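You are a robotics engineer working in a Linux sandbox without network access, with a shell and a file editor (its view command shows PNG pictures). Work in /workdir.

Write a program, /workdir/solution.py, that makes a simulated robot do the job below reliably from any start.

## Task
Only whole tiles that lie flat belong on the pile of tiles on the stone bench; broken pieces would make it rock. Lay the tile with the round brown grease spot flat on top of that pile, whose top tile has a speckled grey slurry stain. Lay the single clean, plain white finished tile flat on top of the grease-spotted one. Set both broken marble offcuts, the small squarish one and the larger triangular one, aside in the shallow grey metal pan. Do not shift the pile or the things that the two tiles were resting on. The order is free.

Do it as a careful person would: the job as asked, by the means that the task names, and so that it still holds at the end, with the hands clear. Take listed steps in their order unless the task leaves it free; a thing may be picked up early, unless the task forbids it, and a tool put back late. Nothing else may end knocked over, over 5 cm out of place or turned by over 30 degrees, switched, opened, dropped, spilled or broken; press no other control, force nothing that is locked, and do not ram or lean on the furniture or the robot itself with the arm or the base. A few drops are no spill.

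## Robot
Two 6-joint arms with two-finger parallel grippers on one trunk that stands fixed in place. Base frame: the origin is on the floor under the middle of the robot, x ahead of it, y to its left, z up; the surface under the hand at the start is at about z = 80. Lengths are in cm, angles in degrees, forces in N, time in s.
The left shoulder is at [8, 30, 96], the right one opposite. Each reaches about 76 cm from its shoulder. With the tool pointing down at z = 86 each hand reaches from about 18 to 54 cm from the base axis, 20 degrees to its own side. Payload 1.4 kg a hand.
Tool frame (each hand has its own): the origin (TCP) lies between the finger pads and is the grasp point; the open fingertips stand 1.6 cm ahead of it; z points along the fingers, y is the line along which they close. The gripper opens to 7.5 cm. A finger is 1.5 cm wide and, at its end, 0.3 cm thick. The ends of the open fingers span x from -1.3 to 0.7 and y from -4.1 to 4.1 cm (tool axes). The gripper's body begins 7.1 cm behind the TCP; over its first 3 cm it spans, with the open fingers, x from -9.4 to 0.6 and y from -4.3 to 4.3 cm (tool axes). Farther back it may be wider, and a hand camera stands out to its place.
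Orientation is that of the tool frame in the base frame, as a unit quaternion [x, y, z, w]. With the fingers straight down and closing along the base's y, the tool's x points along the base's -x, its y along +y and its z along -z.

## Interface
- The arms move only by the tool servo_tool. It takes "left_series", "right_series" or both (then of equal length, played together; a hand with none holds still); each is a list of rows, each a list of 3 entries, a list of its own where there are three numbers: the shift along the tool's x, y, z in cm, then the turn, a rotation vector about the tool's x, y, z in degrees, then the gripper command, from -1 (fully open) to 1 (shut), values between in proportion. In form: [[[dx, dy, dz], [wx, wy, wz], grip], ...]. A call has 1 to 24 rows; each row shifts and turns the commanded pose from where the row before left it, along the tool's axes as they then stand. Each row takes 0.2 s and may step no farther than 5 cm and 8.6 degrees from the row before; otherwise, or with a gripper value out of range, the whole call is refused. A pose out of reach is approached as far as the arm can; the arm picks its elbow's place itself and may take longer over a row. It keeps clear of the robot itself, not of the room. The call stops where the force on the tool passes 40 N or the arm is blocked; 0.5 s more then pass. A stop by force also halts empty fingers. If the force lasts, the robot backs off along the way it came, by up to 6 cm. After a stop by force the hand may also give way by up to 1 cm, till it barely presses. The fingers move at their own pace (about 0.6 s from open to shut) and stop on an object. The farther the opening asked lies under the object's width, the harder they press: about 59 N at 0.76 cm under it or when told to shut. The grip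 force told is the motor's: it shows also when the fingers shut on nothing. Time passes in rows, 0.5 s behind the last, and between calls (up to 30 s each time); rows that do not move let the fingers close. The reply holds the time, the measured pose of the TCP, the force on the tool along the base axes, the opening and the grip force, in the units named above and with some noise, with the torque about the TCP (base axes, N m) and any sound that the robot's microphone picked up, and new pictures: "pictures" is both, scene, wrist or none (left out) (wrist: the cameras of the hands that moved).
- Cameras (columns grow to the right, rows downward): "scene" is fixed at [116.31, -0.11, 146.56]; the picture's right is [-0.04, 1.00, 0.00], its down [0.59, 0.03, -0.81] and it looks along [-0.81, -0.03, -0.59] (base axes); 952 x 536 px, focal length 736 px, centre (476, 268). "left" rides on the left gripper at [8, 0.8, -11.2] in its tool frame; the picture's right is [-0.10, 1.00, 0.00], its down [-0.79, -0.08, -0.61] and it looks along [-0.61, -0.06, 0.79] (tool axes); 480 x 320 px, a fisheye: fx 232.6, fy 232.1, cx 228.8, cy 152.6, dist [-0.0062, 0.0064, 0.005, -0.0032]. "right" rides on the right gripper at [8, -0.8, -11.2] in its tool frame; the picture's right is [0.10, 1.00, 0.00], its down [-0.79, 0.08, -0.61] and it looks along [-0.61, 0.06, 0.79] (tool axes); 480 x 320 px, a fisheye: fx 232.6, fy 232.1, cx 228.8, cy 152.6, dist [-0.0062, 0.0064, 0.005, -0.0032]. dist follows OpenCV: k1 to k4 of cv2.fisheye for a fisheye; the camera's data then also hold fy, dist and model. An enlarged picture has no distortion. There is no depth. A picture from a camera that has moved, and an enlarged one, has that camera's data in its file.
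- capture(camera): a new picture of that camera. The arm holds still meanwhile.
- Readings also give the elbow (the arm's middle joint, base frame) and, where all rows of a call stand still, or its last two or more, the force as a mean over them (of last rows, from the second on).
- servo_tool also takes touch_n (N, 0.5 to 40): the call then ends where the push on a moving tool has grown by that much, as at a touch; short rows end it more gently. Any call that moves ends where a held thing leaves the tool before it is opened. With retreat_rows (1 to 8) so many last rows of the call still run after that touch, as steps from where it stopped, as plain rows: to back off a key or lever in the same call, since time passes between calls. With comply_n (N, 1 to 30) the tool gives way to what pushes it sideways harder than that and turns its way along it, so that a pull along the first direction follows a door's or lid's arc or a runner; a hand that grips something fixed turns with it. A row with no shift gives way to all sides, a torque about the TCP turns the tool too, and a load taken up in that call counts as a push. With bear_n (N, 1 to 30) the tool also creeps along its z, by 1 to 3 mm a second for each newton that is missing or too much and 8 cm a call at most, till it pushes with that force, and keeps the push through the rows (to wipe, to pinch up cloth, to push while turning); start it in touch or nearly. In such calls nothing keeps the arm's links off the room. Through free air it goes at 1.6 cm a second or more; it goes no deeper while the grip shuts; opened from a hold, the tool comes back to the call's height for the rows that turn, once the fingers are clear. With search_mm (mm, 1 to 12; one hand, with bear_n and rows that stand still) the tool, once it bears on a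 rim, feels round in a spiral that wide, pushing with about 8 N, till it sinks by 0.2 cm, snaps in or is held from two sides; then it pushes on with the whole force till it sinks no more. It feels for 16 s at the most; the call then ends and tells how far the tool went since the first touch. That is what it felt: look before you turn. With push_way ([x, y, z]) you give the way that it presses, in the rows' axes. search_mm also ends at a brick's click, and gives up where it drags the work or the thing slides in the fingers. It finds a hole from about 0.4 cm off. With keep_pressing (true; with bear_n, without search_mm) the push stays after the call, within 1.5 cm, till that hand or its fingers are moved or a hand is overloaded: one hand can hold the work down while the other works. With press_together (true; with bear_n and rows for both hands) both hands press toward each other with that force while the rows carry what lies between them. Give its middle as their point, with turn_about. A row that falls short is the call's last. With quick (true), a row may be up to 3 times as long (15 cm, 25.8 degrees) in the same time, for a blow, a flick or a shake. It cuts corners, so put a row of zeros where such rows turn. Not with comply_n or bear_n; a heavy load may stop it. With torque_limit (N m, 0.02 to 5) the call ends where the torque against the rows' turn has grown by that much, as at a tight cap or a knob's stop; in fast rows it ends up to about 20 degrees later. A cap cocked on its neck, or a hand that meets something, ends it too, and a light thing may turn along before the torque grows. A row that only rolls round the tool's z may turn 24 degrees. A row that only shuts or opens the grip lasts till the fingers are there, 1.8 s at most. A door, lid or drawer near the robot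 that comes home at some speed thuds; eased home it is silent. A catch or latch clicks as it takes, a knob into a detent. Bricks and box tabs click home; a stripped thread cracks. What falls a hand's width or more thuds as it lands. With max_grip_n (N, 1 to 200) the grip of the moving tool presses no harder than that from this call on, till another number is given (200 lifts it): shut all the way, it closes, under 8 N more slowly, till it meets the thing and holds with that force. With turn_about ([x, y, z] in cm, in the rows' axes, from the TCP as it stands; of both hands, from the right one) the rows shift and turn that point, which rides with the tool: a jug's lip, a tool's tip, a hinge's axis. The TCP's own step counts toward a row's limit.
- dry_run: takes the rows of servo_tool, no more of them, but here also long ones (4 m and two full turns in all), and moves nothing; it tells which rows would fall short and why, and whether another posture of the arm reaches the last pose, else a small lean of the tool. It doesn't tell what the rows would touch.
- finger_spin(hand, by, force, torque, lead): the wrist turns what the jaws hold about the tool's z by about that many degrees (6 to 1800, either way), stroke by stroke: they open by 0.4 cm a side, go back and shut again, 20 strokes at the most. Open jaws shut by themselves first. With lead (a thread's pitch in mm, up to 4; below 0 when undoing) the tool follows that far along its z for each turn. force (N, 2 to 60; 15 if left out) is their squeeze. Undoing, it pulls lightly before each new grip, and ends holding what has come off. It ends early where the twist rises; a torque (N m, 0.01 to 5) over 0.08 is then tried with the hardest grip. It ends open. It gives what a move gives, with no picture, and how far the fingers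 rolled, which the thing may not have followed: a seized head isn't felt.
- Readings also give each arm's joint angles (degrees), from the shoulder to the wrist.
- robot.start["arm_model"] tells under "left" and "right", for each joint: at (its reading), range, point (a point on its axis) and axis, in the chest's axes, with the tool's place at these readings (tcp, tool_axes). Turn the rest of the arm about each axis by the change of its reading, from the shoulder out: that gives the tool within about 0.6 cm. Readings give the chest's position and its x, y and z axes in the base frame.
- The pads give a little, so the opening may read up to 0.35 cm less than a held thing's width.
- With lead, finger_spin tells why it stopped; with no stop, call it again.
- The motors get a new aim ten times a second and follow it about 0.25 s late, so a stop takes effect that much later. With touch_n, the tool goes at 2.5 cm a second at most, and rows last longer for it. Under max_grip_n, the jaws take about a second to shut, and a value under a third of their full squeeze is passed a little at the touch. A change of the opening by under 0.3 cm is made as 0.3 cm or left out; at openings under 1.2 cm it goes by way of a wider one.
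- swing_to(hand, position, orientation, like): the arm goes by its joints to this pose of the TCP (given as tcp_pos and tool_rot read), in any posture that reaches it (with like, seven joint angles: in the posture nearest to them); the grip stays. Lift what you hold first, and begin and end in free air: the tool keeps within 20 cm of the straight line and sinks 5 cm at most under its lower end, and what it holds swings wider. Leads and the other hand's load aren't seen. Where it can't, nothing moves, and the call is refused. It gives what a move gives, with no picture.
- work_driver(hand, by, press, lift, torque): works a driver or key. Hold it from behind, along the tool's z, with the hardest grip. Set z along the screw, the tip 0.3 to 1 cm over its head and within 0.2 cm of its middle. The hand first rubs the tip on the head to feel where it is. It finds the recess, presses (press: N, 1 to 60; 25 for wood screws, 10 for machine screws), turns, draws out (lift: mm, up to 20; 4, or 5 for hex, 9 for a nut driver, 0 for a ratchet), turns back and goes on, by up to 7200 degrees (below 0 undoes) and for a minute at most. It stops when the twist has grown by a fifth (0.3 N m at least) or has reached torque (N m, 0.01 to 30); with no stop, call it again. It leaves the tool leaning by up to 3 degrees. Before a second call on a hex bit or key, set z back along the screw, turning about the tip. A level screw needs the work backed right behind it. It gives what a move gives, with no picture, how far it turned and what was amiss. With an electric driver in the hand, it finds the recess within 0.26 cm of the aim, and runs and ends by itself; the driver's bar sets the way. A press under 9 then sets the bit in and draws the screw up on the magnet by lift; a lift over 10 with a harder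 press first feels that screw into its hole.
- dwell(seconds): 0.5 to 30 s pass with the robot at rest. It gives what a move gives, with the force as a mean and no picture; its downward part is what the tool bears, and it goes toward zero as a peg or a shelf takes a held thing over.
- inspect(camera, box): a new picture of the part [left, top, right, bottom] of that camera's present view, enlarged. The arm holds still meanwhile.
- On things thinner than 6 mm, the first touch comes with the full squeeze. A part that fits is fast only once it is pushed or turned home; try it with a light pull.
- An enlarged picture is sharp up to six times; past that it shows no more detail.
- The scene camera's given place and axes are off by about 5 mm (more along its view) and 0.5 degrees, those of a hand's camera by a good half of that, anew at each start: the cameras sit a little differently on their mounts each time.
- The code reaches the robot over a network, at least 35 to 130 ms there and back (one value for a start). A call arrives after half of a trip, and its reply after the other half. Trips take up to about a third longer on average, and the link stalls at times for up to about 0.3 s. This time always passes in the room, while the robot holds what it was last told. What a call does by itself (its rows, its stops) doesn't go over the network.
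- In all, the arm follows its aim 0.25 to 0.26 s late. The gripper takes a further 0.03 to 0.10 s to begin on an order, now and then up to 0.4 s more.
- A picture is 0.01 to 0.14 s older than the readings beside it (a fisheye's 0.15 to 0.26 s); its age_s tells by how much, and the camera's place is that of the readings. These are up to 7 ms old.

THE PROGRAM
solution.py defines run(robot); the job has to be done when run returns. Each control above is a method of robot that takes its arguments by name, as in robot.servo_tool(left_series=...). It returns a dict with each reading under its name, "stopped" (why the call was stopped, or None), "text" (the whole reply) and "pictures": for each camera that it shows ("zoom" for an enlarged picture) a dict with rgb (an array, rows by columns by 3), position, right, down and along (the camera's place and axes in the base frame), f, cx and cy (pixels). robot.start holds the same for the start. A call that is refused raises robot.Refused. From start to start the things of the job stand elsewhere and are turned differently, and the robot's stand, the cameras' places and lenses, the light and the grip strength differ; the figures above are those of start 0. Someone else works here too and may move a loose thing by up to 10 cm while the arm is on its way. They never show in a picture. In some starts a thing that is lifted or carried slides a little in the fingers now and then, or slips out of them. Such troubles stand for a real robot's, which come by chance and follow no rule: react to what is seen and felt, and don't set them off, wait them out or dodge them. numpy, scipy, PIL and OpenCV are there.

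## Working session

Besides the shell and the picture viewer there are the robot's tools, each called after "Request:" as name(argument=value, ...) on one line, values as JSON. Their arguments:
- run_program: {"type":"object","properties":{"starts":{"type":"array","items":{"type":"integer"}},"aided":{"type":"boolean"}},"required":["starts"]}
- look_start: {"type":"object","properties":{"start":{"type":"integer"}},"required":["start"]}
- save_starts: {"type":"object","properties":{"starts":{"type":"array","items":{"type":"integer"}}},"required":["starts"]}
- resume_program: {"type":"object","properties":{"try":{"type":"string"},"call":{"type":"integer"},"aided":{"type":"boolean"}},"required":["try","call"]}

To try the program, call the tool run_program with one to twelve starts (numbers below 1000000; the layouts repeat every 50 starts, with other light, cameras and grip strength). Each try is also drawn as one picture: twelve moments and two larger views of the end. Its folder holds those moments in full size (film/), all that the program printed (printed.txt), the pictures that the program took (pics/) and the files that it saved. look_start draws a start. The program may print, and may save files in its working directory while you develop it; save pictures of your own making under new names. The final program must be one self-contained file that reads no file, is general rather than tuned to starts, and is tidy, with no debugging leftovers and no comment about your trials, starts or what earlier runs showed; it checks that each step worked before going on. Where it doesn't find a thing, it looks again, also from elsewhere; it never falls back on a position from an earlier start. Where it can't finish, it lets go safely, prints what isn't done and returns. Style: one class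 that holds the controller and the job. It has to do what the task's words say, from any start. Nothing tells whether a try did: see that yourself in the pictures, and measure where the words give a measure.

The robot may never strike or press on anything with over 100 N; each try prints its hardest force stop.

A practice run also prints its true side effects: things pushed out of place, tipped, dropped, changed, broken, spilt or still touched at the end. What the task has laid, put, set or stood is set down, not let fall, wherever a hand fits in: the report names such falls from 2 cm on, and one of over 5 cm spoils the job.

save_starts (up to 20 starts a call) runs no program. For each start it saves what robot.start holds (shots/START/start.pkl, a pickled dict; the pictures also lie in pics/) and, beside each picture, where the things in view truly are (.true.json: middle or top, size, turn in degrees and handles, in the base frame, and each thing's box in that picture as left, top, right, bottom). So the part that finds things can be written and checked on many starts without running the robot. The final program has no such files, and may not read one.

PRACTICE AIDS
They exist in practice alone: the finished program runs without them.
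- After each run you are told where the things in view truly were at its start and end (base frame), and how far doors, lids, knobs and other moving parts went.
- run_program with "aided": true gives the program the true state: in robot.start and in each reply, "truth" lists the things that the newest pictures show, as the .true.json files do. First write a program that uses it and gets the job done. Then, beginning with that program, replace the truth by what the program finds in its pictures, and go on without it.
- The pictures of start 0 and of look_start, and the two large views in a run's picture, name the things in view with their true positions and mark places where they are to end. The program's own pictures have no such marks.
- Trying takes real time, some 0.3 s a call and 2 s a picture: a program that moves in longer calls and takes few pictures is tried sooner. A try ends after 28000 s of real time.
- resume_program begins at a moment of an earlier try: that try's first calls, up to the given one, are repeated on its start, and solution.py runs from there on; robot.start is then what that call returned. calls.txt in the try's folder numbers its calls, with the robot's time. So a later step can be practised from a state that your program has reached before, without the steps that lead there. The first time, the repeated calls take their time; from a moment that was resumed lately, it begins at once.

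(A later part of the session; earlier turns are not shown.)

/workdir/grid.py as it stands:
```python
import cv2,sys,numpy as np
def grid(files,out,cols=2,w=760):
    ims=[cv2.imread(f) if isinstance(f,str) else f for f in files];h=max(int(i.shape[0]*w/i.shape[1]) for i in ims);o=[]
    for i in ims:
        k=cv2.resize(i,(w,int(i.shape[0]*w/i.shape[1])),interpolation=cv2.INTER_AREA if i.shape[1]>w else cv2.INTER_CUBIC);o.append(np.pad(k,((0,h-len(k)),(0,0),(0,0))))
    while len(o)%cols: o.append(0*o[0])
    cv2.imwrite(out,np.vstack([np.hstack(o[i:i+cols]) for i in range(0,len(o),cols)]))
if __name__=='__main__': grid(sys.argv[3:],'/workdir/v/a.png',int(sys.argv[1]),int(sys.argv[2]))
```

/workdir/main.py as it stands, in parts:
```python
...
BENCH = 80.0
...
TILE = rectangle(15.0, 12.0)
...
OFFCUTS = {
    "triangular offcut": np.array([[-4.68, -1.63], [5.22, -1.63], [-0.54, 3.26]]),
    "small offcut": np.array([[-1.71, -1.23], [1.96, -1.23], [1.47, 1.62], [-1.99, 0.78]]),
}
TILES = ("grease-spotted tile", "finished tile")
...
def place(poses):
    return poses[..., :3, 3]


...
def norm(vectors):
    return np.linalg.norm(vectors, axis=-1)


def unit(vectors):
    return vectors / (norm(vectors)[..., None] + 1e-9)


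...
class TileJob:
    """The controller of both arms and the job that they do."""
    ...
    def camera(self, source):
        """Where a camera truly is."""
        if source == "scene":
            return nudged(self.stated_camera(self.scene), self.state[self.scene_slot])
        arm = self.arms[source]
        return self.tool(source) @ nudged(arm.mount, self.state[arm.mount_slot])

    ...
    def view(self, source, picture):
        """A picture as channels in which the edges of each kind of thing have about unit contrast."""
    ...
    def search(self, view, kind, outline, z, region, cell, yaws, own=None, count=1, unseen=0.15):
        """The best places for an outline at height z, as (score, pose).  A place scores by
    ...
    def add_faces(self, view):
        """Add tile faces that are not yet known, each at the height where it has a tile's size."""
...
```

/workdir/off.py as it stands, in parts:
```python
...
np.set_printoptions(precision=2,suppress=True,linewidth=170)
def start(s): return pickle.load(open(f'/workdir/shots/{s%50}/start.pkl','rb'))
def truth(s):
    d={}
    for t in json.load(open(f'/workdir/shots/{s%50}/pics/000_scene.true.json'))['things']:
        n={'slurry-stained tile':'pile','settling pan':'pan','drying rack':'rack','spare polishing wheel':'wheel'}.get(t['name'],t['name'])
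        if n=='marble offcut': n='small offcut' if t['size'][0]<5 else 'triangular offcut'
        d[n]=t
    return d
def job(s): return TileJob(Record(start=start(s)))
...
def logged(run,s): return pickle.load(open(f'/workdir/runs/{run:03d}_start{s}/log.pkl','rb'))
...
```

```bash
cd /workdir && f(){ grep -v "^ obs.*\(rack\|wheel\)" runs/012_start$1/dev.txt | grep -B$3 -A$4 -m1 "$2" | cut -c1-175; }; echo S4; f 4 STOPPED 9 22; echo S16; f 16 STOPPED 5 3; echo S19; f 19 STOPPED 8 12
```

```text
S4
 obs 110 r d0.0 smal 1.00 [-0.4  -0.2  -0.19]/0.4
 reach right call 113 [42.88 -6.58 89.01] miss [-0.03  0.14 -0.05 -0.09  0.12  0.25] F [0.8, -0.2, -3.8] w 6.59
 obs 114 r d0.2 grea 0.80 [ 0.01 -0.2  -0.29]/-0.1 | fini 0.67 [ 0.05  0.14 -0.33]/-0.0 | pile 0.87 [ 0.07 -0.08 -0.37]/-0.1
 obs 114 r d0.0 tria 1.00 [ 0.45 -0.62 -0.18]/-1.2
 reach right call 115 [44.32 -6.25 88.9 ] miss [ 0.04  0.07  0.23  0.02 -0.17  0.01] F [-2.1, -2.2, 4.4] w 6.59
 reach right call 116 [45.81 -6.02 88.96] miss [-0.03 -0.08 -0.06  0.25  0.06 -0.02] F [-2.8, -1.5, 1.7] w 6.59
 reach right call 118 [47.3  -5.79 89.02] miss [ 0.06  0.   -0.05 -0.05  0.04 -0.29] F [-3.7, -2.1, 3.2] w 6.59
 obs 119 r d0.1 grea 0.79 [ 0.01 -0.2  -0.29]/-0.1
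 obs 119 r d0.1 tria 1.00 [ 0.45 -0.62 -0.18]/-1.2
   STOPPED 124 stopped in row 2 (right hand): the held thing left the tool; the commanded pose is now the measured one
 grip right call 125 0.0 -> 0.99 49.3 moved [ 0.    0.04 -0.3  -0.38 -0.22  0.1 ] F [-0.5, -0.5, -1.3]
 bear right call 126 1.0 moved [ 0.02  0.04  0.03 -0.3  -0.11  0.  ] F [0.2, 0.7, -8.1] 48.9
## lay_tile 126 t=155 ['grease-spotted tile']
 reach right call 128 [47.3  -5.6  94.41] miss [ 0.06  0.26 -0.05 -0.04  0.08  0.4 ] F [-0.3, -2.5, -8.4] w 0.99
 obs 129 s  grea 1.00 [ 0.02 -0.16 -0.11]/0.2 tilt 7.2/7
 obs 130 r d0.0 grea 0.81 [ 0.   -0.27 -0.24]/0.2 tilt 7.2/7
 obs 130 r d0.1 tria 1.00 [ 0.44 -0.63 -0.2 ]/-1.3
 obs 130 r d0.0 smal 1.00 [-0.39 -0.23 -0.21]/0.2
 reach right call 132 [44.19 14.7  94.65] miss [ 0.03  0.09  0.12  0.23 -0.24  0.24] F [-0.7, -3.1, -2.0] w 0.99
 obs 133 s  grea 1.00 [-0.14 -0.18 -0.53]/-0.5
 obs 134 r d0.3 pile 0.71 [ 0.06 -0.09 -0.38]/-0.1
 obs 134 r d0.0 grea 0.97 [-0.08 -0.01 -0.27]/-0.4
 reach right call 137 [44.21 14.97 92.45] miss [ 0.04 -0.08 -0.07 -0.13  0.03 -0.03] F [2.1, 4.9, -6.5] w 0.99
 obs 138 s  grea 1.00 [ 0.06 -0.02 -0.21]/-0.1
 obs 139 r d0.0 pile 0.00 [ 0.06 -0.08 -0.39]/-0.1
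 obs 139 r d0.0 grea 0.92 [ 0.07 -0.02 -0.21]/-0.1
 reach right call 141 [44.21 14.94 91.15] miss [ 0.02 -0.02  0.08  0.1   0.02 -0.11] F [-2.2, -5.9, -2.6] w 0.99
## release_tile 141 t=168 ['grease-spotted tile', np.float64(91.61404118181558), np.float64(0.0)]
 bear right call 142 0.0 moved [ 0.03 -0.04  0.   -0.03 -0.32 -0.1 ] F [0.2, 0.1, -0.6] 49.1
 grip right call 143 1.6 -> 1.57 0.0 moved [-0.01 -0.   -0.02 -0.   -0.02 -0.23] F [-0.8, -1.8, 0.5]
 reach right call 144 [44.23 14.92 91.23] miss [-0.02 -0.12 -0.25 -0.03 -0.04  0.12] F [-0.4, 0.5, -0.6] w 1.57
 grip right call 145 2.258486469314468 -> 2.27 0.2 moved [-0.05  0.03  0.02 -0.   -0.    0.  ] F [0.0, 1.5, -1.8]
S16
 reach right call 42 [ 47.03 -32.21  81.72] miss [-0.03  0.05  0.1  -0.02 -0.01  0.15] F [0.3, 0.4, 1.3] w 7.49
 obs 43 r d0.0 grea 0.81 [ 0.13  0.02 -0.52]/0.4
 obs 43 r d0.1 tria 1.00 [ 0.56  0.18 -0.14]/-0.6
 reach right call 45 [ 47.06 -32.22  81.69] miss [ 0.01  0.02  0.09 -0.15  0.23  0.05] F [-5.1, 0.2, 1.4] w 7.49
 grip right call 49 0.0 -> 4.8 51.1 moved [-0.04 -0.07  0.   -0.16 -0.05  0.1 ] F [1.1, -0.3, 2.0]
   STOPPED 51 stopped in row 1 (right hand): the held thing left the tool; the commanded pose is now the measured one
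Setback: the right hand was stopped: stopped in row 1 (right hand): the held thing left the tool; the commanded pose is now the measured one
## review 52 t=70 []
 reach right call 54 [ 30. -44. 102.] miss [-0.13  0.06 -0.05  0.02  0.22  0.09] F [1.5, 0.1, -1.5] w 0.0
S19
 obs 122 r d0.0 grea 0.98 [ 0.14  0.27 -0.22]/0.2
 reach right call 123 [49.25 -5.39 87.88] miss [-0.02 -0.13 -0.02 -0.18  0.14 -0.25] F [-1.5, -1.5, 2.5] w 4.29
 reach right call 124 [50.75 -5.38 87.89] miss [-0.06  0.07  0.06 -0.12 -0.18  0.06] F [-3.8, -4.1, 5.5] w 4.29
 reach right call 126 [52.26 -5.36 87.89] miss [ 0.07 -0.   -0.05 -0.06 -0.27  0.04] F [-2.0, -2.3, 0.5] w 4.29
 obs 127 r d0.1 grea 0.91 [ 0.14  0.26 -0.22]/0.2
 grip right call 133 0.0 -> 0.99 59.6 moved [ 0.11  0.04 -0.04 -0.11 -0.11  0.46] F [-0.6, 0.2, 0.6]
 bear right call 134 1.0 moved [ 0.04  0.02 -0.02 -0.15  0.13 -0.2 ] F [-0.8, -0.8, -2.1] 60.5
## lay_tile 134 t=188 ['grease-spotted tile']
   STOPPED 135 stopped in row 6 (right hand): the held thing left the tool; the commanded pose is now the measured one
Setback: the right hand was stopped: stopped in row 6 (right hand): the held thing left the tool; the commanded pose is now the measured one
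## review 136 t=191 []
 reach right call 138 [ 30. -44. 102.] miss [-0.01  0.03 -0.08 -0.2  -0.12 -0.01] F [-4.3, 1.0, -3.1] w 0.0
 reach left call 140 [ 44.  20. 108.] miss [ 0.14  0.03 -0.11 -0.    0.34  0.04] F [7.9, -1.5, 5.1] w 3.83
 obs 141 l d0.2 grea 0.86 [ 0.25  0.02 -0.24]/0.4 | fini 0.88 [ 0.05  0.46 -0.24]/0.2 | pile 1.00 [ 0.17  0.23 -0.27]/-0.0
 obs 141 l d0.0 smal 1.00 [-0.13  0.15 -0.2 ]/0.2
 reach left call 143 [ 37.   9. 103.] miss [-0.02  0.08 -0.11  0.1   0.29  0.07] F [-5.3, 2.4, -2.2] w 3.83
 obs 144 l d0.2 grea 1.00 [ 0.18  0.06 -0.23]/0.3 | fini 1.00 [ 0.17  0.46 -0.24]/-0.1 | pile 1.00 [ 0.18  0.23 -0.28]/-0.1
 obs 144 l d0.0 tria 0.84 [ 0.3  -0.6  -0.15]/0.1
 obs 144 l d0.0 smal 1.00 [-0.12  0.14 -0.2 ]/0.4
 reach left call 146 [ 34.  30. 101.] miss [ 0.    0.   -0.01  0.02 -0.08  0.07] F [3.0, 0.8, 1.5] w 3.83
 obs 147 l d0.2 grea 0.95 [ 0.18  0.05 -0.23]/0.2 | fini 1.00 [ 0.18  0.45 -0.23]/-0.1 | pile 0.89 [ 0.19  0.23 -0.27]/-0.1
```

```bash
cd /workdir && f(){ grep -v "^ obs.*\(rack\|wheel\)" runs/012_start$1/dev.txt | grep -B$3 -A$4 -m1 "$2" | cut -c1-175; }; for s in 1 5; do echo S$s; grep "FIND small" runs/012_start$s/dev.txt; f $s Setback 7 0; done
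```

```text
S1
FIND small offcut 29 7 True [1.1 0.4 0. ]/-3.0
## bring 82 t=99 ['small offcut']
## take_offcut 82 t=99 ['small offcut']
 reach right call 84 [ 30. -44. 102.] miss [-0.1   0.09  0.07 -0.26 -0.11 -0.27] F [1.1, -0.6, 0.6] w 6.2
 reach left call 86 [48.09 21.65 90.58] miss [0.03 0.09 0.02 0.06 0.1  0.07] F [1.7, 0.5, 1.3] w 5.5
 obs 87 l d0.4 grea 0.96 [ 0.74  0.12 -0.56]/0.1 | fini 0.83 [ 0.53  0.45 -0.59]/0.1 | pile 0.86 [ 0.66  0.22 -0.64]/0.1
 obs 87 l d0.1 tria 0.81 [-0.32  0.31 -0.25]/-0.7
 obs 87 l d0.0 smal 0.44 [ 0.28 -0.49 -0.02]/-1.9
Setback: the small offcut is not where it was
S5
FIND small offcut 29 7 True [0.1 0.6 0. ]/-2.0
FIND small offcut 101 7 True [-0.   0.4  0. ]/-0.0
 obs 72 l d0.3 grea 1.00 [ 0.15  0.04 -0.16]/0.1 | fini 0.75 [ 0.1   0.19 -0.02]/-0.1 | pile 0.38 [ 0.53  0.73 -0.39]/-3.7
 obs 72 l d0.1 tria 1.00 [ 0.85 -0.05 -0.14]/-0.7
 obs 72 l d0.1 smal 1.00 [-0.04  0.26 -0.1 ]/-0.3
 reach left call 74 [40.89 16.76 85.73] miss [-0.06  0.05 -0.03  0.11  0.15 -0.05] F [1.3, -0.4, 1.3] w 5.49
 obs 75 l d0.1 grea 1.00 [ 0.17  0.03 -0.18]/0.1 | fini 0.70 [0.01 0.16 0.07]/-0.0 | pile 0.61 [ 0.31  0.47 -0.24]/-3.7
 obs 75 l d0.0 tria 1.00 [ 0.86 -0.04 -0.15]/-0.7
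 obs 75 l d0.0 smal 0.00 [-6.75 -4.08 -0.1 ]/1.7
Setback: the small offcut is not where it was
```

```bash
cd /workdir && cat > t25.py <<'E'
from off import *
for n in OFFCUTS:
    print(n,' '.join('%d:(%.0f,%.0f)'%(s,*(np.array(truth(s)[n]['centre'][:2])-truth(s)['pile']['centre'][:2])) for s in range(40)))
print('pan',' '.join('%d:(%.0f,%.0f|%.0f)'%(s,*(np.array(truth(s)['pan']['centre'][:2])-truth(s)['pile']['centre'][:2]),truth(s)['pan']['yaw']) for s in range(40)))
E
python t25.py; grep "FIND small\|smal " runs/012_start18/dev.txt | tail -3 | cut -c1-150; python grid.py 2 1400 runs/012_start1/o0087_left.jpg runs/012_start5/o0072_left.jpg
```

```text
triangular offcut 0:(-10,-41) 1:(-16,-29) 2:(-19,-38) 3:(-18,-38) 4:(-16,-32) 5:(-16,-40) 6:(-19,-34) 7:(-20,-40) 8:(-16,-44) 9:(-15,-35) 10:(-8,-39) 11:(-16,-36) 12:(-22,-29) 13:(-17,-37) 14:(-21,-42) 15:(-23,-31) 16:(-17,-32) 17:(-16,-44) 18:(-15,-38) 19:(-20,-35) 20:(-15,-37) 21:(-15,-42) 22:(-21,-30) 23:(-9,-41) 24:(-18,-42) 25:(-10,-42) 26:(-15,-35) 27:(-14,-36) 28:(-19,-34) 29:(-20,-38) 30:(-19,-40) 31:(-15,-40) 32:(-14,-44) 33:(-18,-36) 34:(-14,-30) 35:(-9,-41) 36:(-19,-34) 37:(-13,-29) 38:(-21,-27) 39:(-17,-40)
small offcut 0:(-12,11) 1:(-14,10) 2:(-14,8) 3:(-16,8) 4:(-19,2) 5:(-18,7) 6:(-14,1) 7:(-14,-9) 8:(-21,4) 9:(-22,12) 10:(-24,2) 11:(-22,1) 12:(-12,-0) 13:(-15,-1) 14:(-8,10) 15:(-24,1) 16:(-19,5) 17:(-15,2) 18:(-8,10) 19:(-20,14) 20:(-16,1) 21:(-15,2) 22:(-23,-0) 23:(-20,14) 24:(-16,3) 25:(-11,0) 26:(-16,14) 27:(-15,12) 28:(-21,10) 29:(-18,7) 30:(-12,12) 31:(-22,12) 32:(-19,6) 33:(-15,1) 34:(-20,1) 35:(-16,6) 36:(-19,2) 37:(-20,4) 38:(-18,6) 39:(-21,10)
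pan 0:(-17,-14|180) 1:(-17,-14|180) 2:(-17,-14|180) 3:(-19,-13|166) 4:(-18,-13|-17) 5:(-17,-14|180) 6:(-18,-15|170) 7:(-17,-22|171) 8:(-18,-25|168) 9:(-20,-14|176) 10:(-19,-13|-6) 11:(-17,-12|0) 12:(-17,-14|180) 13:(-17,-14|180) 14:(-16,-12|0) 15:(-17,-14|180) 16:(-17,-14|180) 17:(-18,-10|-80) 18:(-18,-11|-10) 19:(-19,-2|89) 20:(-17,-14|180) 21:(-17,-14|180) 22:(-17,-14|180) 23:(-19,-20|-1) 24:(-18,-16|96) 25:(-18,-13|2) 26:(-17,-14|180) 27:(-20,-4|5) 28:(-17,-14|180) 29:(-16,-21|5) 30:(-17,-14|180) 31:(-19,-6|4) 32:(-17,-14|180) 33:(-16,-14|-2) 34:(-16,-14|-178) 35:(-17,-14|180) 36:(-17,-14|180) 37:(-16,-9|3) 38:(-20,-9|-177) 39:(-17,-13|-165)
 obs 699 r d0.0 smal 1.00 [ 0.43 -0.34 -0.24]/-0.4
 obs 702 r d0.0 smal 0.94 [ 0.42 -0.34 -0.24]/-0.3
 obs 705 s  smal 1.00 [ 0.43 -0.32 -0.24]/-0.4
```

View /workdir/v/a.png

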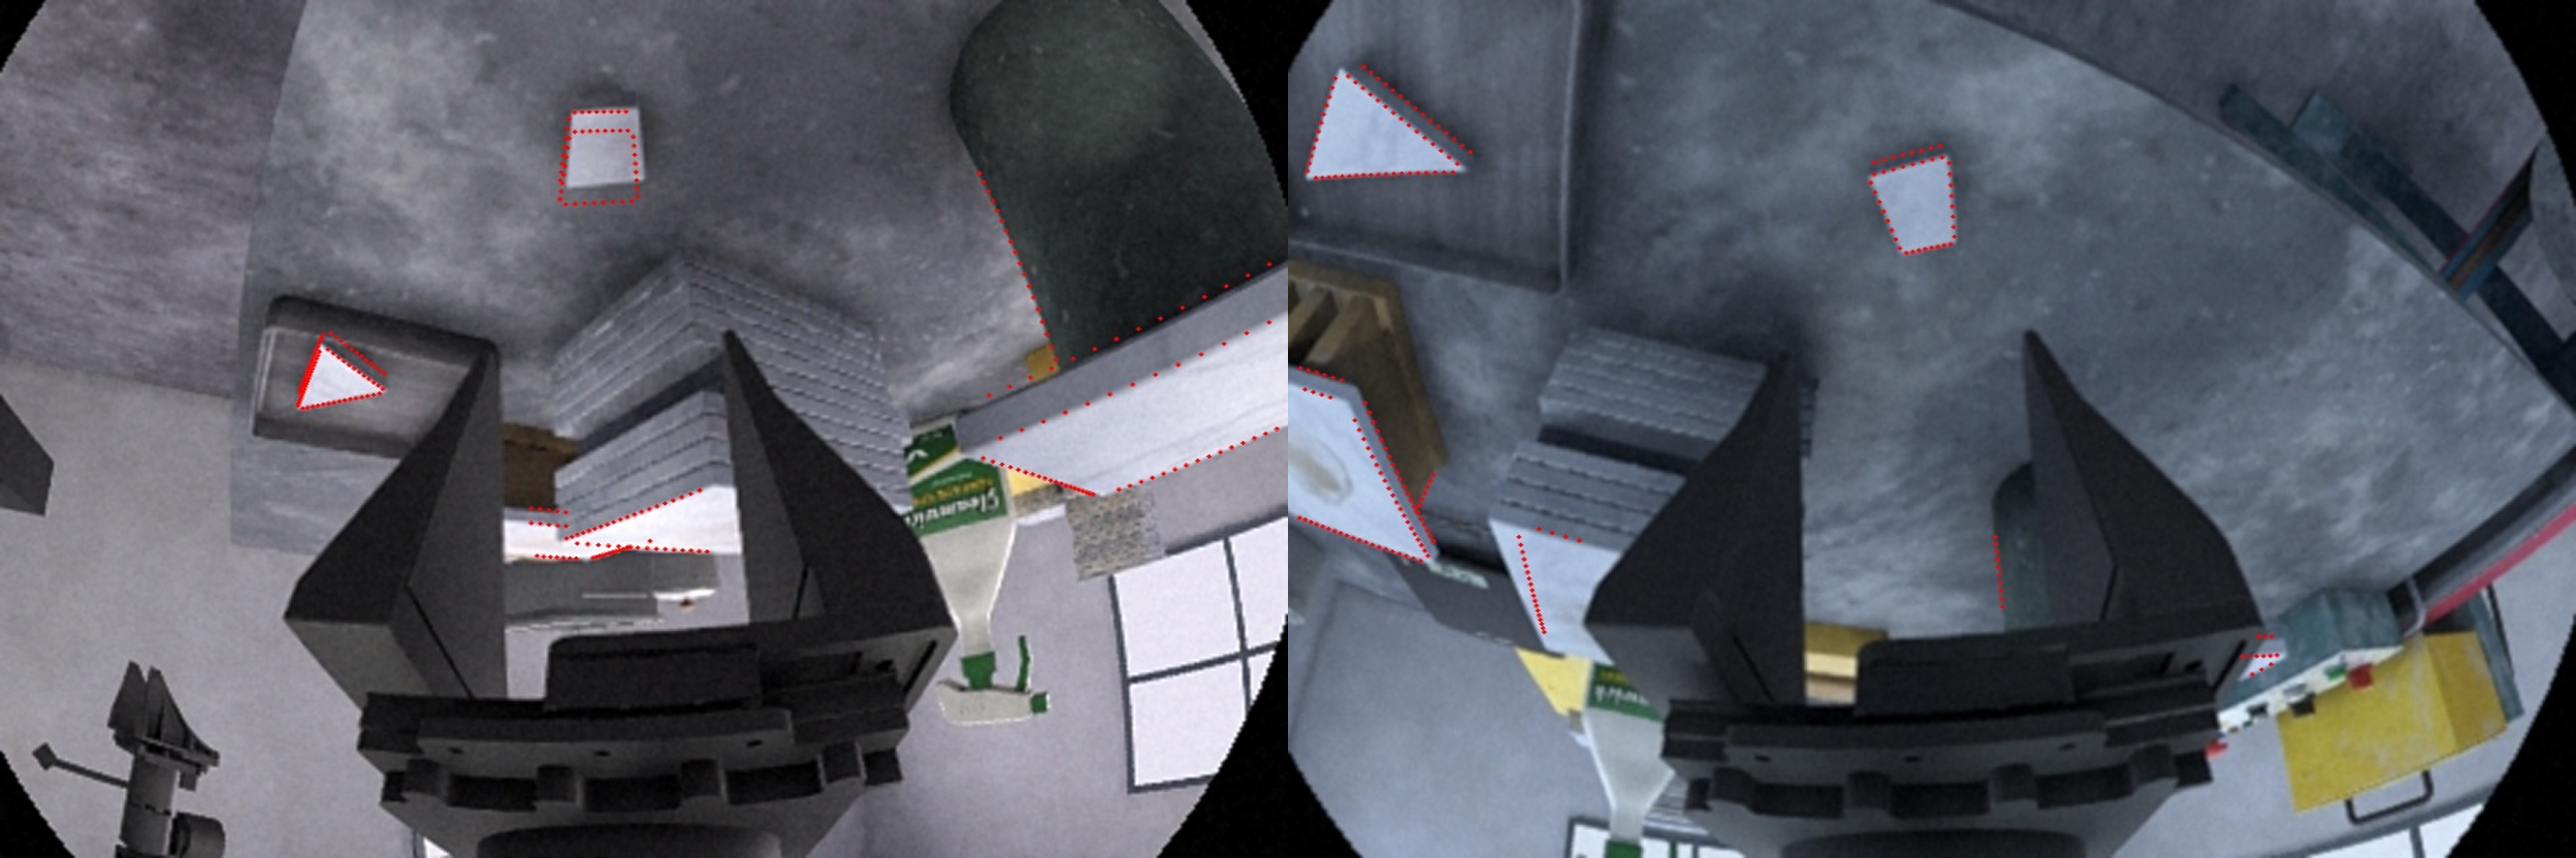

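```bash
cd /workdir && grep "obs.*\(pile\|face\)" runs/012_start5/dev.txt | sed 's/grea [^|]*|//; s/fini [^|]*|//' | cut -c1-110 | awk '{printf "%s ;", $0} NR%2==0{print ""}' | head -24; echo; grep "smal" runs/012_start1/dev.txt | head -8 | cut -c1-120
```

```text
 obs 7 s  face 1.00  ; obs 8 s  face 0.81  ;
 obs 9 s  face 0.75  ; obs 12 l d1.7 face 0.91  | face 0.16  | face 0.13  ;
 obs 15 l d0.8 face 1.00  | face 0.06  | face 0.12  ; obs 15 l d0.1 face 0.99  | face 1.00  ;
 obs 18 l d0.3 face 1.00  | face 1.00  ; obs 23 r d1.2 face 0.95  | face 1.00  | face 0.16  ;
 obs 26 r d0.3 face 1.00  | face 0.42  | face 0.21  ; obs 26 r d0.1 face 0.68  ;
 obs 29 r d0.3 face 0.71  | face 1.00  | face 0.83  ; obs 40 r d0.1  pile 0.90 [ 0.42  0.66 -0.25]/-4.1 ;
 obs 42 r d0.0  pile 0.68 [ 0.47  0.73 -0.3 ]/-4.2 ; obs 53 r d0.3   pile 0.49 [ 0.56  0.79 -0.36]/-4.2 ;
 obs 67 r d0.1   pile 0.70 [ 0.56  0.74 -0.34]/-3.8 ; obs 72 l d0.3   pile 0.38 [ 0.53  0.73 -0.39]/-3.7 ;
 obs 75 l d0.1   pile 0.61 [ 0.31  0.47 -0.24]/-3.7 ; obs 81 l d0.3   pile 0.73 [ 0.26  0.37 -0.21]/-2.5 ;
 obs 84 l d0.2   pile 0.88 [ 0.22  0.28 -0.17]/-1.8 ; obs 92 r d0.1   pile 1.00 [ 0.23  0.24 -0.18]/-1.5 ;
 obs 95 r d0.1   pile 1.00 [ 0.24  0.24 -0.18]/-1.3 ; obs 98 r d0.2   pile 0.96 [ 0.23  0.21 -0.17]/-1.2 ;
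 obs 101 s    pile 1.00 [ 0.2   0.18 -0.17]/-0.7 ; obs 104 r d0.1  pile 0.68 [ 0.21  0.18 -0.17]/-0.8 ;
 obs 128 r d0.2 pile 0.66 [ 0.17  0.18 -0.16]/-0.8 ; obs 134 r d0.0 pile 0.00 [ 0.19  0.19 -0.15]/-0.8 ;

FIND small offcut 29 7 True [1.1 0.4 0. ]/-3.0
 obs 34 r d0.0 smal 0.33 [1.1 0.4 0. ]/-3.0
 obs 37 r d0.0 smal 0.33 [1.1 0.4 0. ]/-3.0
 obs 41 r d0.0 smal 0.21 [1.1 0.4 0. ]/-3.0
 obs 46 r d0.0 smal 0.33 [1.1 0.4 0. ]/-3.0
 obs 55 r d0.0 smal 0.31 [1.1 0.4 0. ]/-3.0
 obs 82 r d0.1 smal 0.96 [ 0.28 -0.66 -0.02]/-1.8
## bring 82 t=99 ['small offcut']
```

```bash
cd /workdir && ls runs/012_start5 | grep "^o00[0-2]"; cd runs/012_start5; python ../../grid.py 3 660 $(ls $PWD/o0008* $PWD/o0009* $PWD/o0012* $PWD/o0015* $PWD/o0023* $PWD/o0026*); cd /workdir; for r in 010_start0 010_start3 010_start6 010_start14 010_start19 010_start25 012_start1 012_start4 012_start16 012_start18 012_start19; do echo -n "$r: "; grep "obs.*face" runs/$r/dev.txt | sed 's/ obs [0-9]* //; s/face //g; s/  | / /g' | tr '\n' ';' | tr -s ' '; echo; done
```

```text
o0007_scene.jpg
o0008_scene.jpg
o0009_scene.jpg
o0012_left.jpg
o0015_left.jpg
o0018_left.jpg
o0023_right.jpg
o0026_right.jpg
o0029_right.jpg
010_start0: s 1.00 ;s 0.82 ;s 0.99 ;l d1.3 0.89 0.94 1.00 ;l d0.4 1.00 0.94 1.00 ;l d0.3 1.00 0.92 0.64 ;r d0.3 0.95 0.95 1.00 ;r d0.2 1.00 0.39 0.99 ;r d0.2 1.00 0.97 0.78 ;
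010_start3: s 1.00 ;s 0.96 ;s 1.00 ;l d0.7 0.91 1.00 1.00 ;l d0.6 0.97 0.91 1.00 ;l d0.1 1.00 0.86 0.75 ;r d0.8 0.96 0.95 1.00 ;r d0.2 1.00 0.85 1.00 ;r d0.3 1.00 0.73 0.90 ;
010_start6: s 1.00 ;s 1.00 ;s 0.79 ;l d0.7 0.94 0.92 0.85 ;l d0.2 1.00 1.00 0.75 ;l d0.1 1.00 0.72 0.96 ;r d0.7 0.82 1.00 0.94 ;r d0.2 1.00 1.00 ;r d0.1 0.76 0.85 0.96 ;
010_start14: s 0.78 ;s 0.91 ;s 1.00 ;l d1.4 1.00 1.00 0.86 ;l d0.4 0.84 1.00 1.00 ;l d0.4 1.00 0.54 1.00 ;r d0.8 0.94 1.00 0.96 ;r d0.0 0.25 0.99 1.00 ;r d0.3 0.93 0.75 1.00 ;
010_start19: s 0.96 ;s 0.99 ;s 0.66 ;l d1.1 0.91 0.91 0.21 ;l d0.4 0.99 0.96 0.08 ;l d0.0 1.00 ;l d0.3 1.00 0.95 ;r d1.4 0.96 0.93 0.16 ;r d0.3 0.84 1.00 0.20 ;r d0.0 0.98 ;r d0.1 0.75 0.62 0.90 ;
010_start25: s 1.00 ;s 0.99 ;s 0.77 ;l d0.6 1.00 1.00 0.99 ;l d0.1 1.00 1.00 1.00 ;l d0.3 1.00 0.50 1.00 ;r d1.7 1.00 1.00 0.97 ;r d0.2 1.00 1.00 ;r d0.1 1.00 0.93 0.90 ;
012_start1: s 1.00 ;s 1.00 ;s 0.96 ;l d1.1 0.99 1.00 0.96 ;l d0.3 1.00 1.00 1.00 ;l d0.2 0.80 1.00 ;r d0.5 1.00 1.00 0.95 ;r d0.3 1.00 1.00 ;r d0.1 0.96 0.81 ;
012_start4: s 1.00 ;s 1.00 ;s 0.95 ;l d1.5 0.93 1.00 0.99 ;l d0.4 0.95 1.00 1.00 ;l d0.4 0.97 0.92 0.89 ;r d0.6 1.00 1.00 1.00 ;r d0.6 1.00 1.00 0.86 ;r d0.2 1.00 1.00 1.00 ;
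012_start16: s 1.00 ;s 1.00 ;s 0.97 ;l d0.8 0.96 0.95 0.93 ;l d0.4 1.00 1.00 1.00 ;l d0.3 1.00 0.84 1.00 ;r d0.8 0.99 1.00 0.99 ;r d0.2 1.00 1.00 0.93 ;r d0.1 0.99 0.82 0.99 ;
012_start18: s 0.95 ;s 1.00 ;s 1.00 ;l d1.3 1.00 0.97 0.97 ;l d0.2 1.00 1.00 0.96 ;l d0.3 1.00 1.00 0.95 ;r d0.5 0.96 0.96 1.00 ;r d0.1 1.00 1.00 ;r d0.1 1.00 0.96 0.87 ;
012_start19: s 0.97 ;s 0.98 ;s 0.66 ;l d1.1 0.92 0.91 0.18 ;l d0.4 0.99 0.96 0.12 ;l d0.0 1.00 ;l d0.2 1.00 0.90 ;r d1.2 0.93 0.97 0.14 ;r d0.1 0.85 1.00 0.12 ;r d0.0 1.00 ;r d0.1 0.75 0.65 0.94 ;
```

View /workdir/v/a.png

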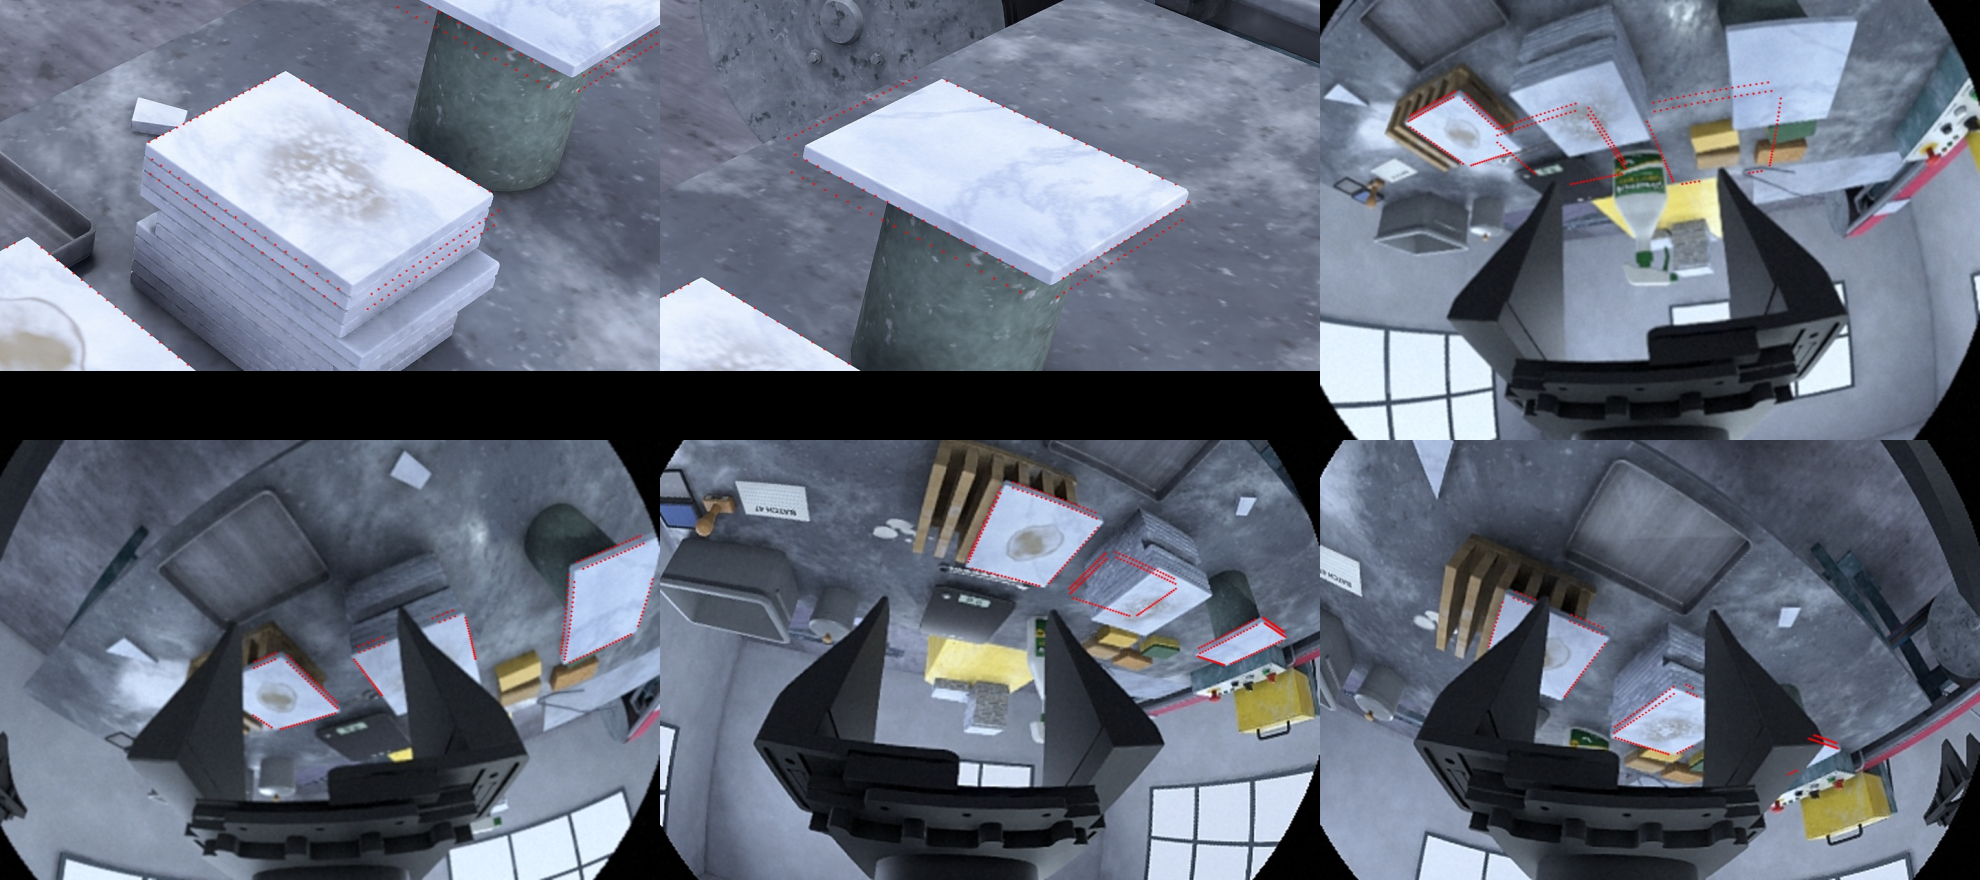

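Request:
save_starts(starts=[50,51,52,53,54,55,56,57,58,59,60,61,62,63,64,65,66,67,68,69])

```text
shots/50: start.pkl, pics/000_scene.true.json, pics/000_right.true.json, pics/000_left.true.json
shots/51: start.pkl, pics/000_scene.true.json, pics/000_right.true.json, pics/000_left.true.json
shots/52: start.pkl, pics/000_scene.true.json, pics/000_right.true.json, pics/000_left.true.json
shots/53: start.pkl, pics/000_scene.true.json, pics/000_right.true.json, pics/000_left.true.json
shots/54: start.pkl, pics/000_scene.true.json, pics/000_right.true.json, pics/000_left.true.json
shots/55: start.pkl, pics/000_scene.true.json, pics/000_right.true.json, pics/000_left.true.json
shots/56: start.pkl, pics/000_scene.true.json, pics/000_right.true.json, pics/000_left.true.json
shots/57: start.pkl, pics/000_scene.true.json, pics/000_right.true.json, pics/000_left.true.json
shots/58: start.pkl, pics/000_scene.true.json, pics/000_right.true.json, pics/000_left.true.json
shots/59: start.pkl, pics/000_scene.true.json, pics/000_right.true.json, pics/000_left.true.json
shots/60: start.pkl, pics/000_scene.true.json, pics/000_right.true.json, pics/000_left.true.json
shots/61: start.pkl, pics/000_scene.true.json, pics/000_right.true.json, pics/000_left.true.json
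shots/62: start.pkl, pics/000_scene.true.json, pics/000_right.true.json, pics/000_left.true.json
shots/63: start.pkl, pics/000_scene.true.json, pics/000_right.true.json, pics/000_left.true.json
shots/64: start.pkl, pics/000_scene.true.json, pics/000_right.true.json, pics/000_left.true.json
shots/65: start.pkl, pics/000_scene.true.json, pics/000_right.true.json, pics/000_left.true.json
shots/66: start.pkl, pics/000_scene.true.json, pics/000_right.true.json, pics/000_left.true.json
shots/67: start.pkl, pics/000_scene.true.json, pics/000_right.true.json, pics/000_left.true.json
shots/68: start.pkl, pics/000_scene.true.json, pics/000_right.true.json, pics/000_left.true.json
shots/69: start.pkl, pics/000_scene.true.json, pics/000_right.true.json, pics/000_left.true.json
```

```bash
cd /workdir && sed -i 's/shots\/{s%50}/shots\/{s}/g' off.py && cat > t26.py <<'E'
from off import *
def report(j,T):
    out=''
    eye=place(j.camera('scene'))
    for n in ('pile',*TILES):
        c=np.array(T[n]['centre'])+[0,0,.5];ray=unit(c-eye)
        if not j.things: out+=' none';continue
        f=min(j.things.values(),key=lambda t:norm(np.cross(ray,place(t.pose)-c)));d=place(f.pose)-c
        out+=' %5.1f/%.1f'%(d@ray,norm(np.cross(ray,d)))
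    return out
if __name__=='__main__':
  for k,s in enumerate([*range(40),*range(50,70)]):
    j=job(s);j.add_faces(j.view('scene',j.scene));print('%2d'%s,report(j,truth(s)),end='\n' if k%3==2 else ' ||',flush=True)
E
timeout 550 python t26.py
```

```text
 0   -1.4/0.1  -3.1/0.3  -0.7/0.1 || 1    0.5/1.2   1.6/1.3   5.6/0.9 || 2   -4.6/1.2  -2.5/1.6  -4.8/1.2
 3    0.6/1.1  -1.2/1.3  -1.0/1.1 || 4   -3.9/0.8  -0.4/0.8  -0.9/0.6 || 5   -4.6/0.4   0.1/0.2  -9.1/0.5
 6    1.0/0.4   2.1/0.8   4.0/0.5 || 7   -7.3/0.5   0.3/0.4  -4.2/0.2 || 8   -1.6/0.9   1.9/0.8  -3.7/0.9
 9   -4.4/1.5  -0.5/0.8  -1.3/0.9 ||10   -4.6/1.0   2.0/1.0  -7.7/1.6 ||11   -6.9/0.1  -2.3/0.8  -3.0/0.5
12    1.4/0.1  -0.3/0.3   1.6/0.5 ||13   -1.3/0.6  -0.2/0.6   1.6/0.5 ||14    1.2/0.8  -3.1/3.3  -1.0/0.7
15    1.2/0.6  -0.3/0.9   1.7/0.8 ||16   -3.9/0.4  -0.5/0.6  -0.6/0.2 ||17   -0.9/0.6   0.5/0.4   2.3/0.7
18   -1.3/0.4  -3.0/0.8  -0.9/0.3 ||19   -5.8/0.4  -0.0/0.6  -0.3/0.5 ||20   -1.1/0.2   0.1/0.2   1.7/0.4
21   -1.3/1.0   2.4/0.4  -1.1/0.8 ||22    1.0/1.3  -3.1/1.2  -0.6/1.3 ||23    1.3/0.6  -0.2/0.4  -1.6/0.8
24   -2.0/0.3   2.8/0.2  -2.2/0.5 ||25    1.2/0.4  -0.6/0.6  -0.9/0.6 ||26    1.4/0.0  -0.2/0.6   1.9/0.0
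27    1.6/0.6  -2.0/0.7  -0.6/0.6 ||28    4.5/0.1  -0.0/0.1   4.9/0.4 ||29   -2.2/0.8  -1.1/0.9  -1.1/0.8
30    0.9/1.1  -0.2/0.9  -0.8/0.7 ||31   -0.2/1.3  -1.6/1.2  -2.9/1.0 ||32    1.4/0.9  -0.2/1.0  -0.4/0.8
33    0.7/1.2  -0.7/1.0   3.4/1.3 ||34    0.9/0.9  -0.2/0.9   1.3/0.9 ||35   -3.5/0.7   0.5/0.7  -3.4/0.7
36    1.3/0.5   2.7/0.5  -1.3/0.3 ||37    0.8/0.8  -0.5/0.9   3.8/0.7 ||38   -1.5/0.7  -0.1/0.9  -0.4/0.6
39   -7.7/1.0  -0.5/0.7  -5.4/1.2 ||50    1.4/0.3   2.3/0.5  -0.6/0.2 ||51   -1.8/1.3  -0.8/1.1  -0.8/1.3
52   -4.1/0.4   0.2/0.5  -7.3/0.7 ||53   -2.4/1.5   1.7/1.3  -5.4/1.5 ||54    1.3/1.4  -1.0/2.1  -3.8/1.5
55   -3.7/1.1  -2.8/0.8  -0.9/1.1 ||56  -34.2/14.0 -19.0/2.6   1.3/1.1 ||57    1.1/0.7  -2.6/0.9  -1.2/0.8
58    3.1/0.8   1.9/0.7   1.2/1.0 ||59   -3.7/1.0  -0.2/0.5  -1.2/0.9 ||60   -3.9/1.3  -2.8/0.7  -3.0/1.0
61  -11.0/0.6  -0.0/0.4  -4.6/0.8 ||62    1.0/0.8  -0.7/1.0   1.3/1.0 ||63   -0.4/1.2  -1.8/1.0  11.7/2.7
64    1.2/0.3  -0.3/0.4  -0.5/0.1 ||65    3.3/0.4  -0.3/0.9   1.8/0.7 ||66   -9.7/2.6   1.8/2.2  -2.1/1.6
67   -1.9/0.6  -1.1/0.9   1.4/0.6 ||68   -1.4/0.5  -0.1/0.3  -0.9/0.5 ||69   -1.2/0.3  -0.1/0.2   1.4/0.6
```

```bash
cd /workdir && cat > t27.py <<'E'
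from off import *
import glob,re
def runs(lo=10):
    for p in sorted(glob.glob('/workdir/runs/*/log.pkl')):
        r,s=map(int,re.findall(r'(\d+)_start(\d+)',p)[0])
        if r>=lo: yield r,s
if __name__=='__main__':
  seen=set()
  for r,s in runs():
    if s in seen: continue
    seen.add(s);st,log=logged(r,s);T=truth(s%50);out=''
    for c,a,rep,n,d in [e for e in log if e[0]=='capture'][:6]:
        j=TileJob(Record(start=st));j.reply=rep;v=j.view(a['camera'],rep['pictures'][a['camera']])
        P=[f for z in np.arange(BENCH+4,BENCH+19,2.) for f in j.search(v,'marble',TILE,z,(32,84,-48,56),.4,range(0,180,6),count=4)]
        eye=place(v.camera);C=[np.array(T[k]['centre'])+[0,0,.5] for k in(TILES[0],'pile',TILES[1])];o=''
        for c in C:
            m=[(sc,w) for sc,w in P if norm(np.cross(unit(place(w)-eye),c-eye))<6]
            if m: sc,w=max(m,key=lambda f:f[0]);o+=' %2.0f%s'%(100*sc,' ' if norm(place(w)-c)<3.5 else '!')
            else: o+=' -- '
        bad=[sc for sc,w in P if all(norm(np.cross(unit(place(w)-eye),c-eye))>=6 for c in C)]
        out+=o+'(%2.0f)|'%(100*max(bad+[0]))
    print('%2d'%s,out,flush=True)
E
timeout 550 python t27.py
```

```text
 0  76  94  89 (75)| 48! 53! 94 (45)| 92  35! 46!(38)| 96  94  89 (60)| 49  83  -- (48)| 37! 58! 85 (46)|
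14  75! 82  86 (62)| 38! 56  94 (45)| 96  --  56!(42)| 94  92  79!(63)| 60! 84  -- (44)| 41! 56  79!(54)|
19  82  96  95 (71)| 57  53! 92 (49)| 94! --  57!(48)| 95  92  86 (51)| 54  59! 31!(35)| 42! 72! 76!(45)|
25  95  86  79 (58)| 48  51  91 (40)| 77  --  47!(42)| 98! 86! 89!(72)| 46! 88! -- (40)| 32  62! 78 (43)|
 3  77! 95  56 (68)| 41! 57  92 (42)| 92! 53! 68 (44)| 84  91  79!(67)| 71  65  38 (48)| 52  70  72!(55)|
 6  70! 84  84 (57)| 41! 95! 73 (42)| 93! 55! 35!(43)| 92  81  81 (48)| 80  74  -- (35)| 59! 47! 85 (51)|
 1  97  93  90 (57)| 81  40! 96 (47)| 62! --  46!(44)| 98  91! 91 (60)| 52! 81  -- (39)| 35! 60! 82!(49)|
16  90! 62! 74 (51)| 38! 82  67 (56)| 90! 38! 36!(54)| 97  78  88!(52)| 71  71  -- (54)| 55! 35! 80 (55)|
18  89  82! 85 (59)| 42! 94! 75 (41)| 95! 55! -- (41)| 93  80  85!(60)| 87  70  -- (40)| 53! 47! 84!(59)|
 4  88! 88  67 (64)| 48! 69! 86 (42)| 86! 36! 49 (52)| 94  85  85!(48)| 72  40  41!(39)| 45! 74! 48!(46)|
 5  88  95  95 (61)| 63  53! 82 (47)| 94! --  36!(46)| 94  95  87 (67)| 50! 60  29!(35)| 42! 73  78!(55)|
```

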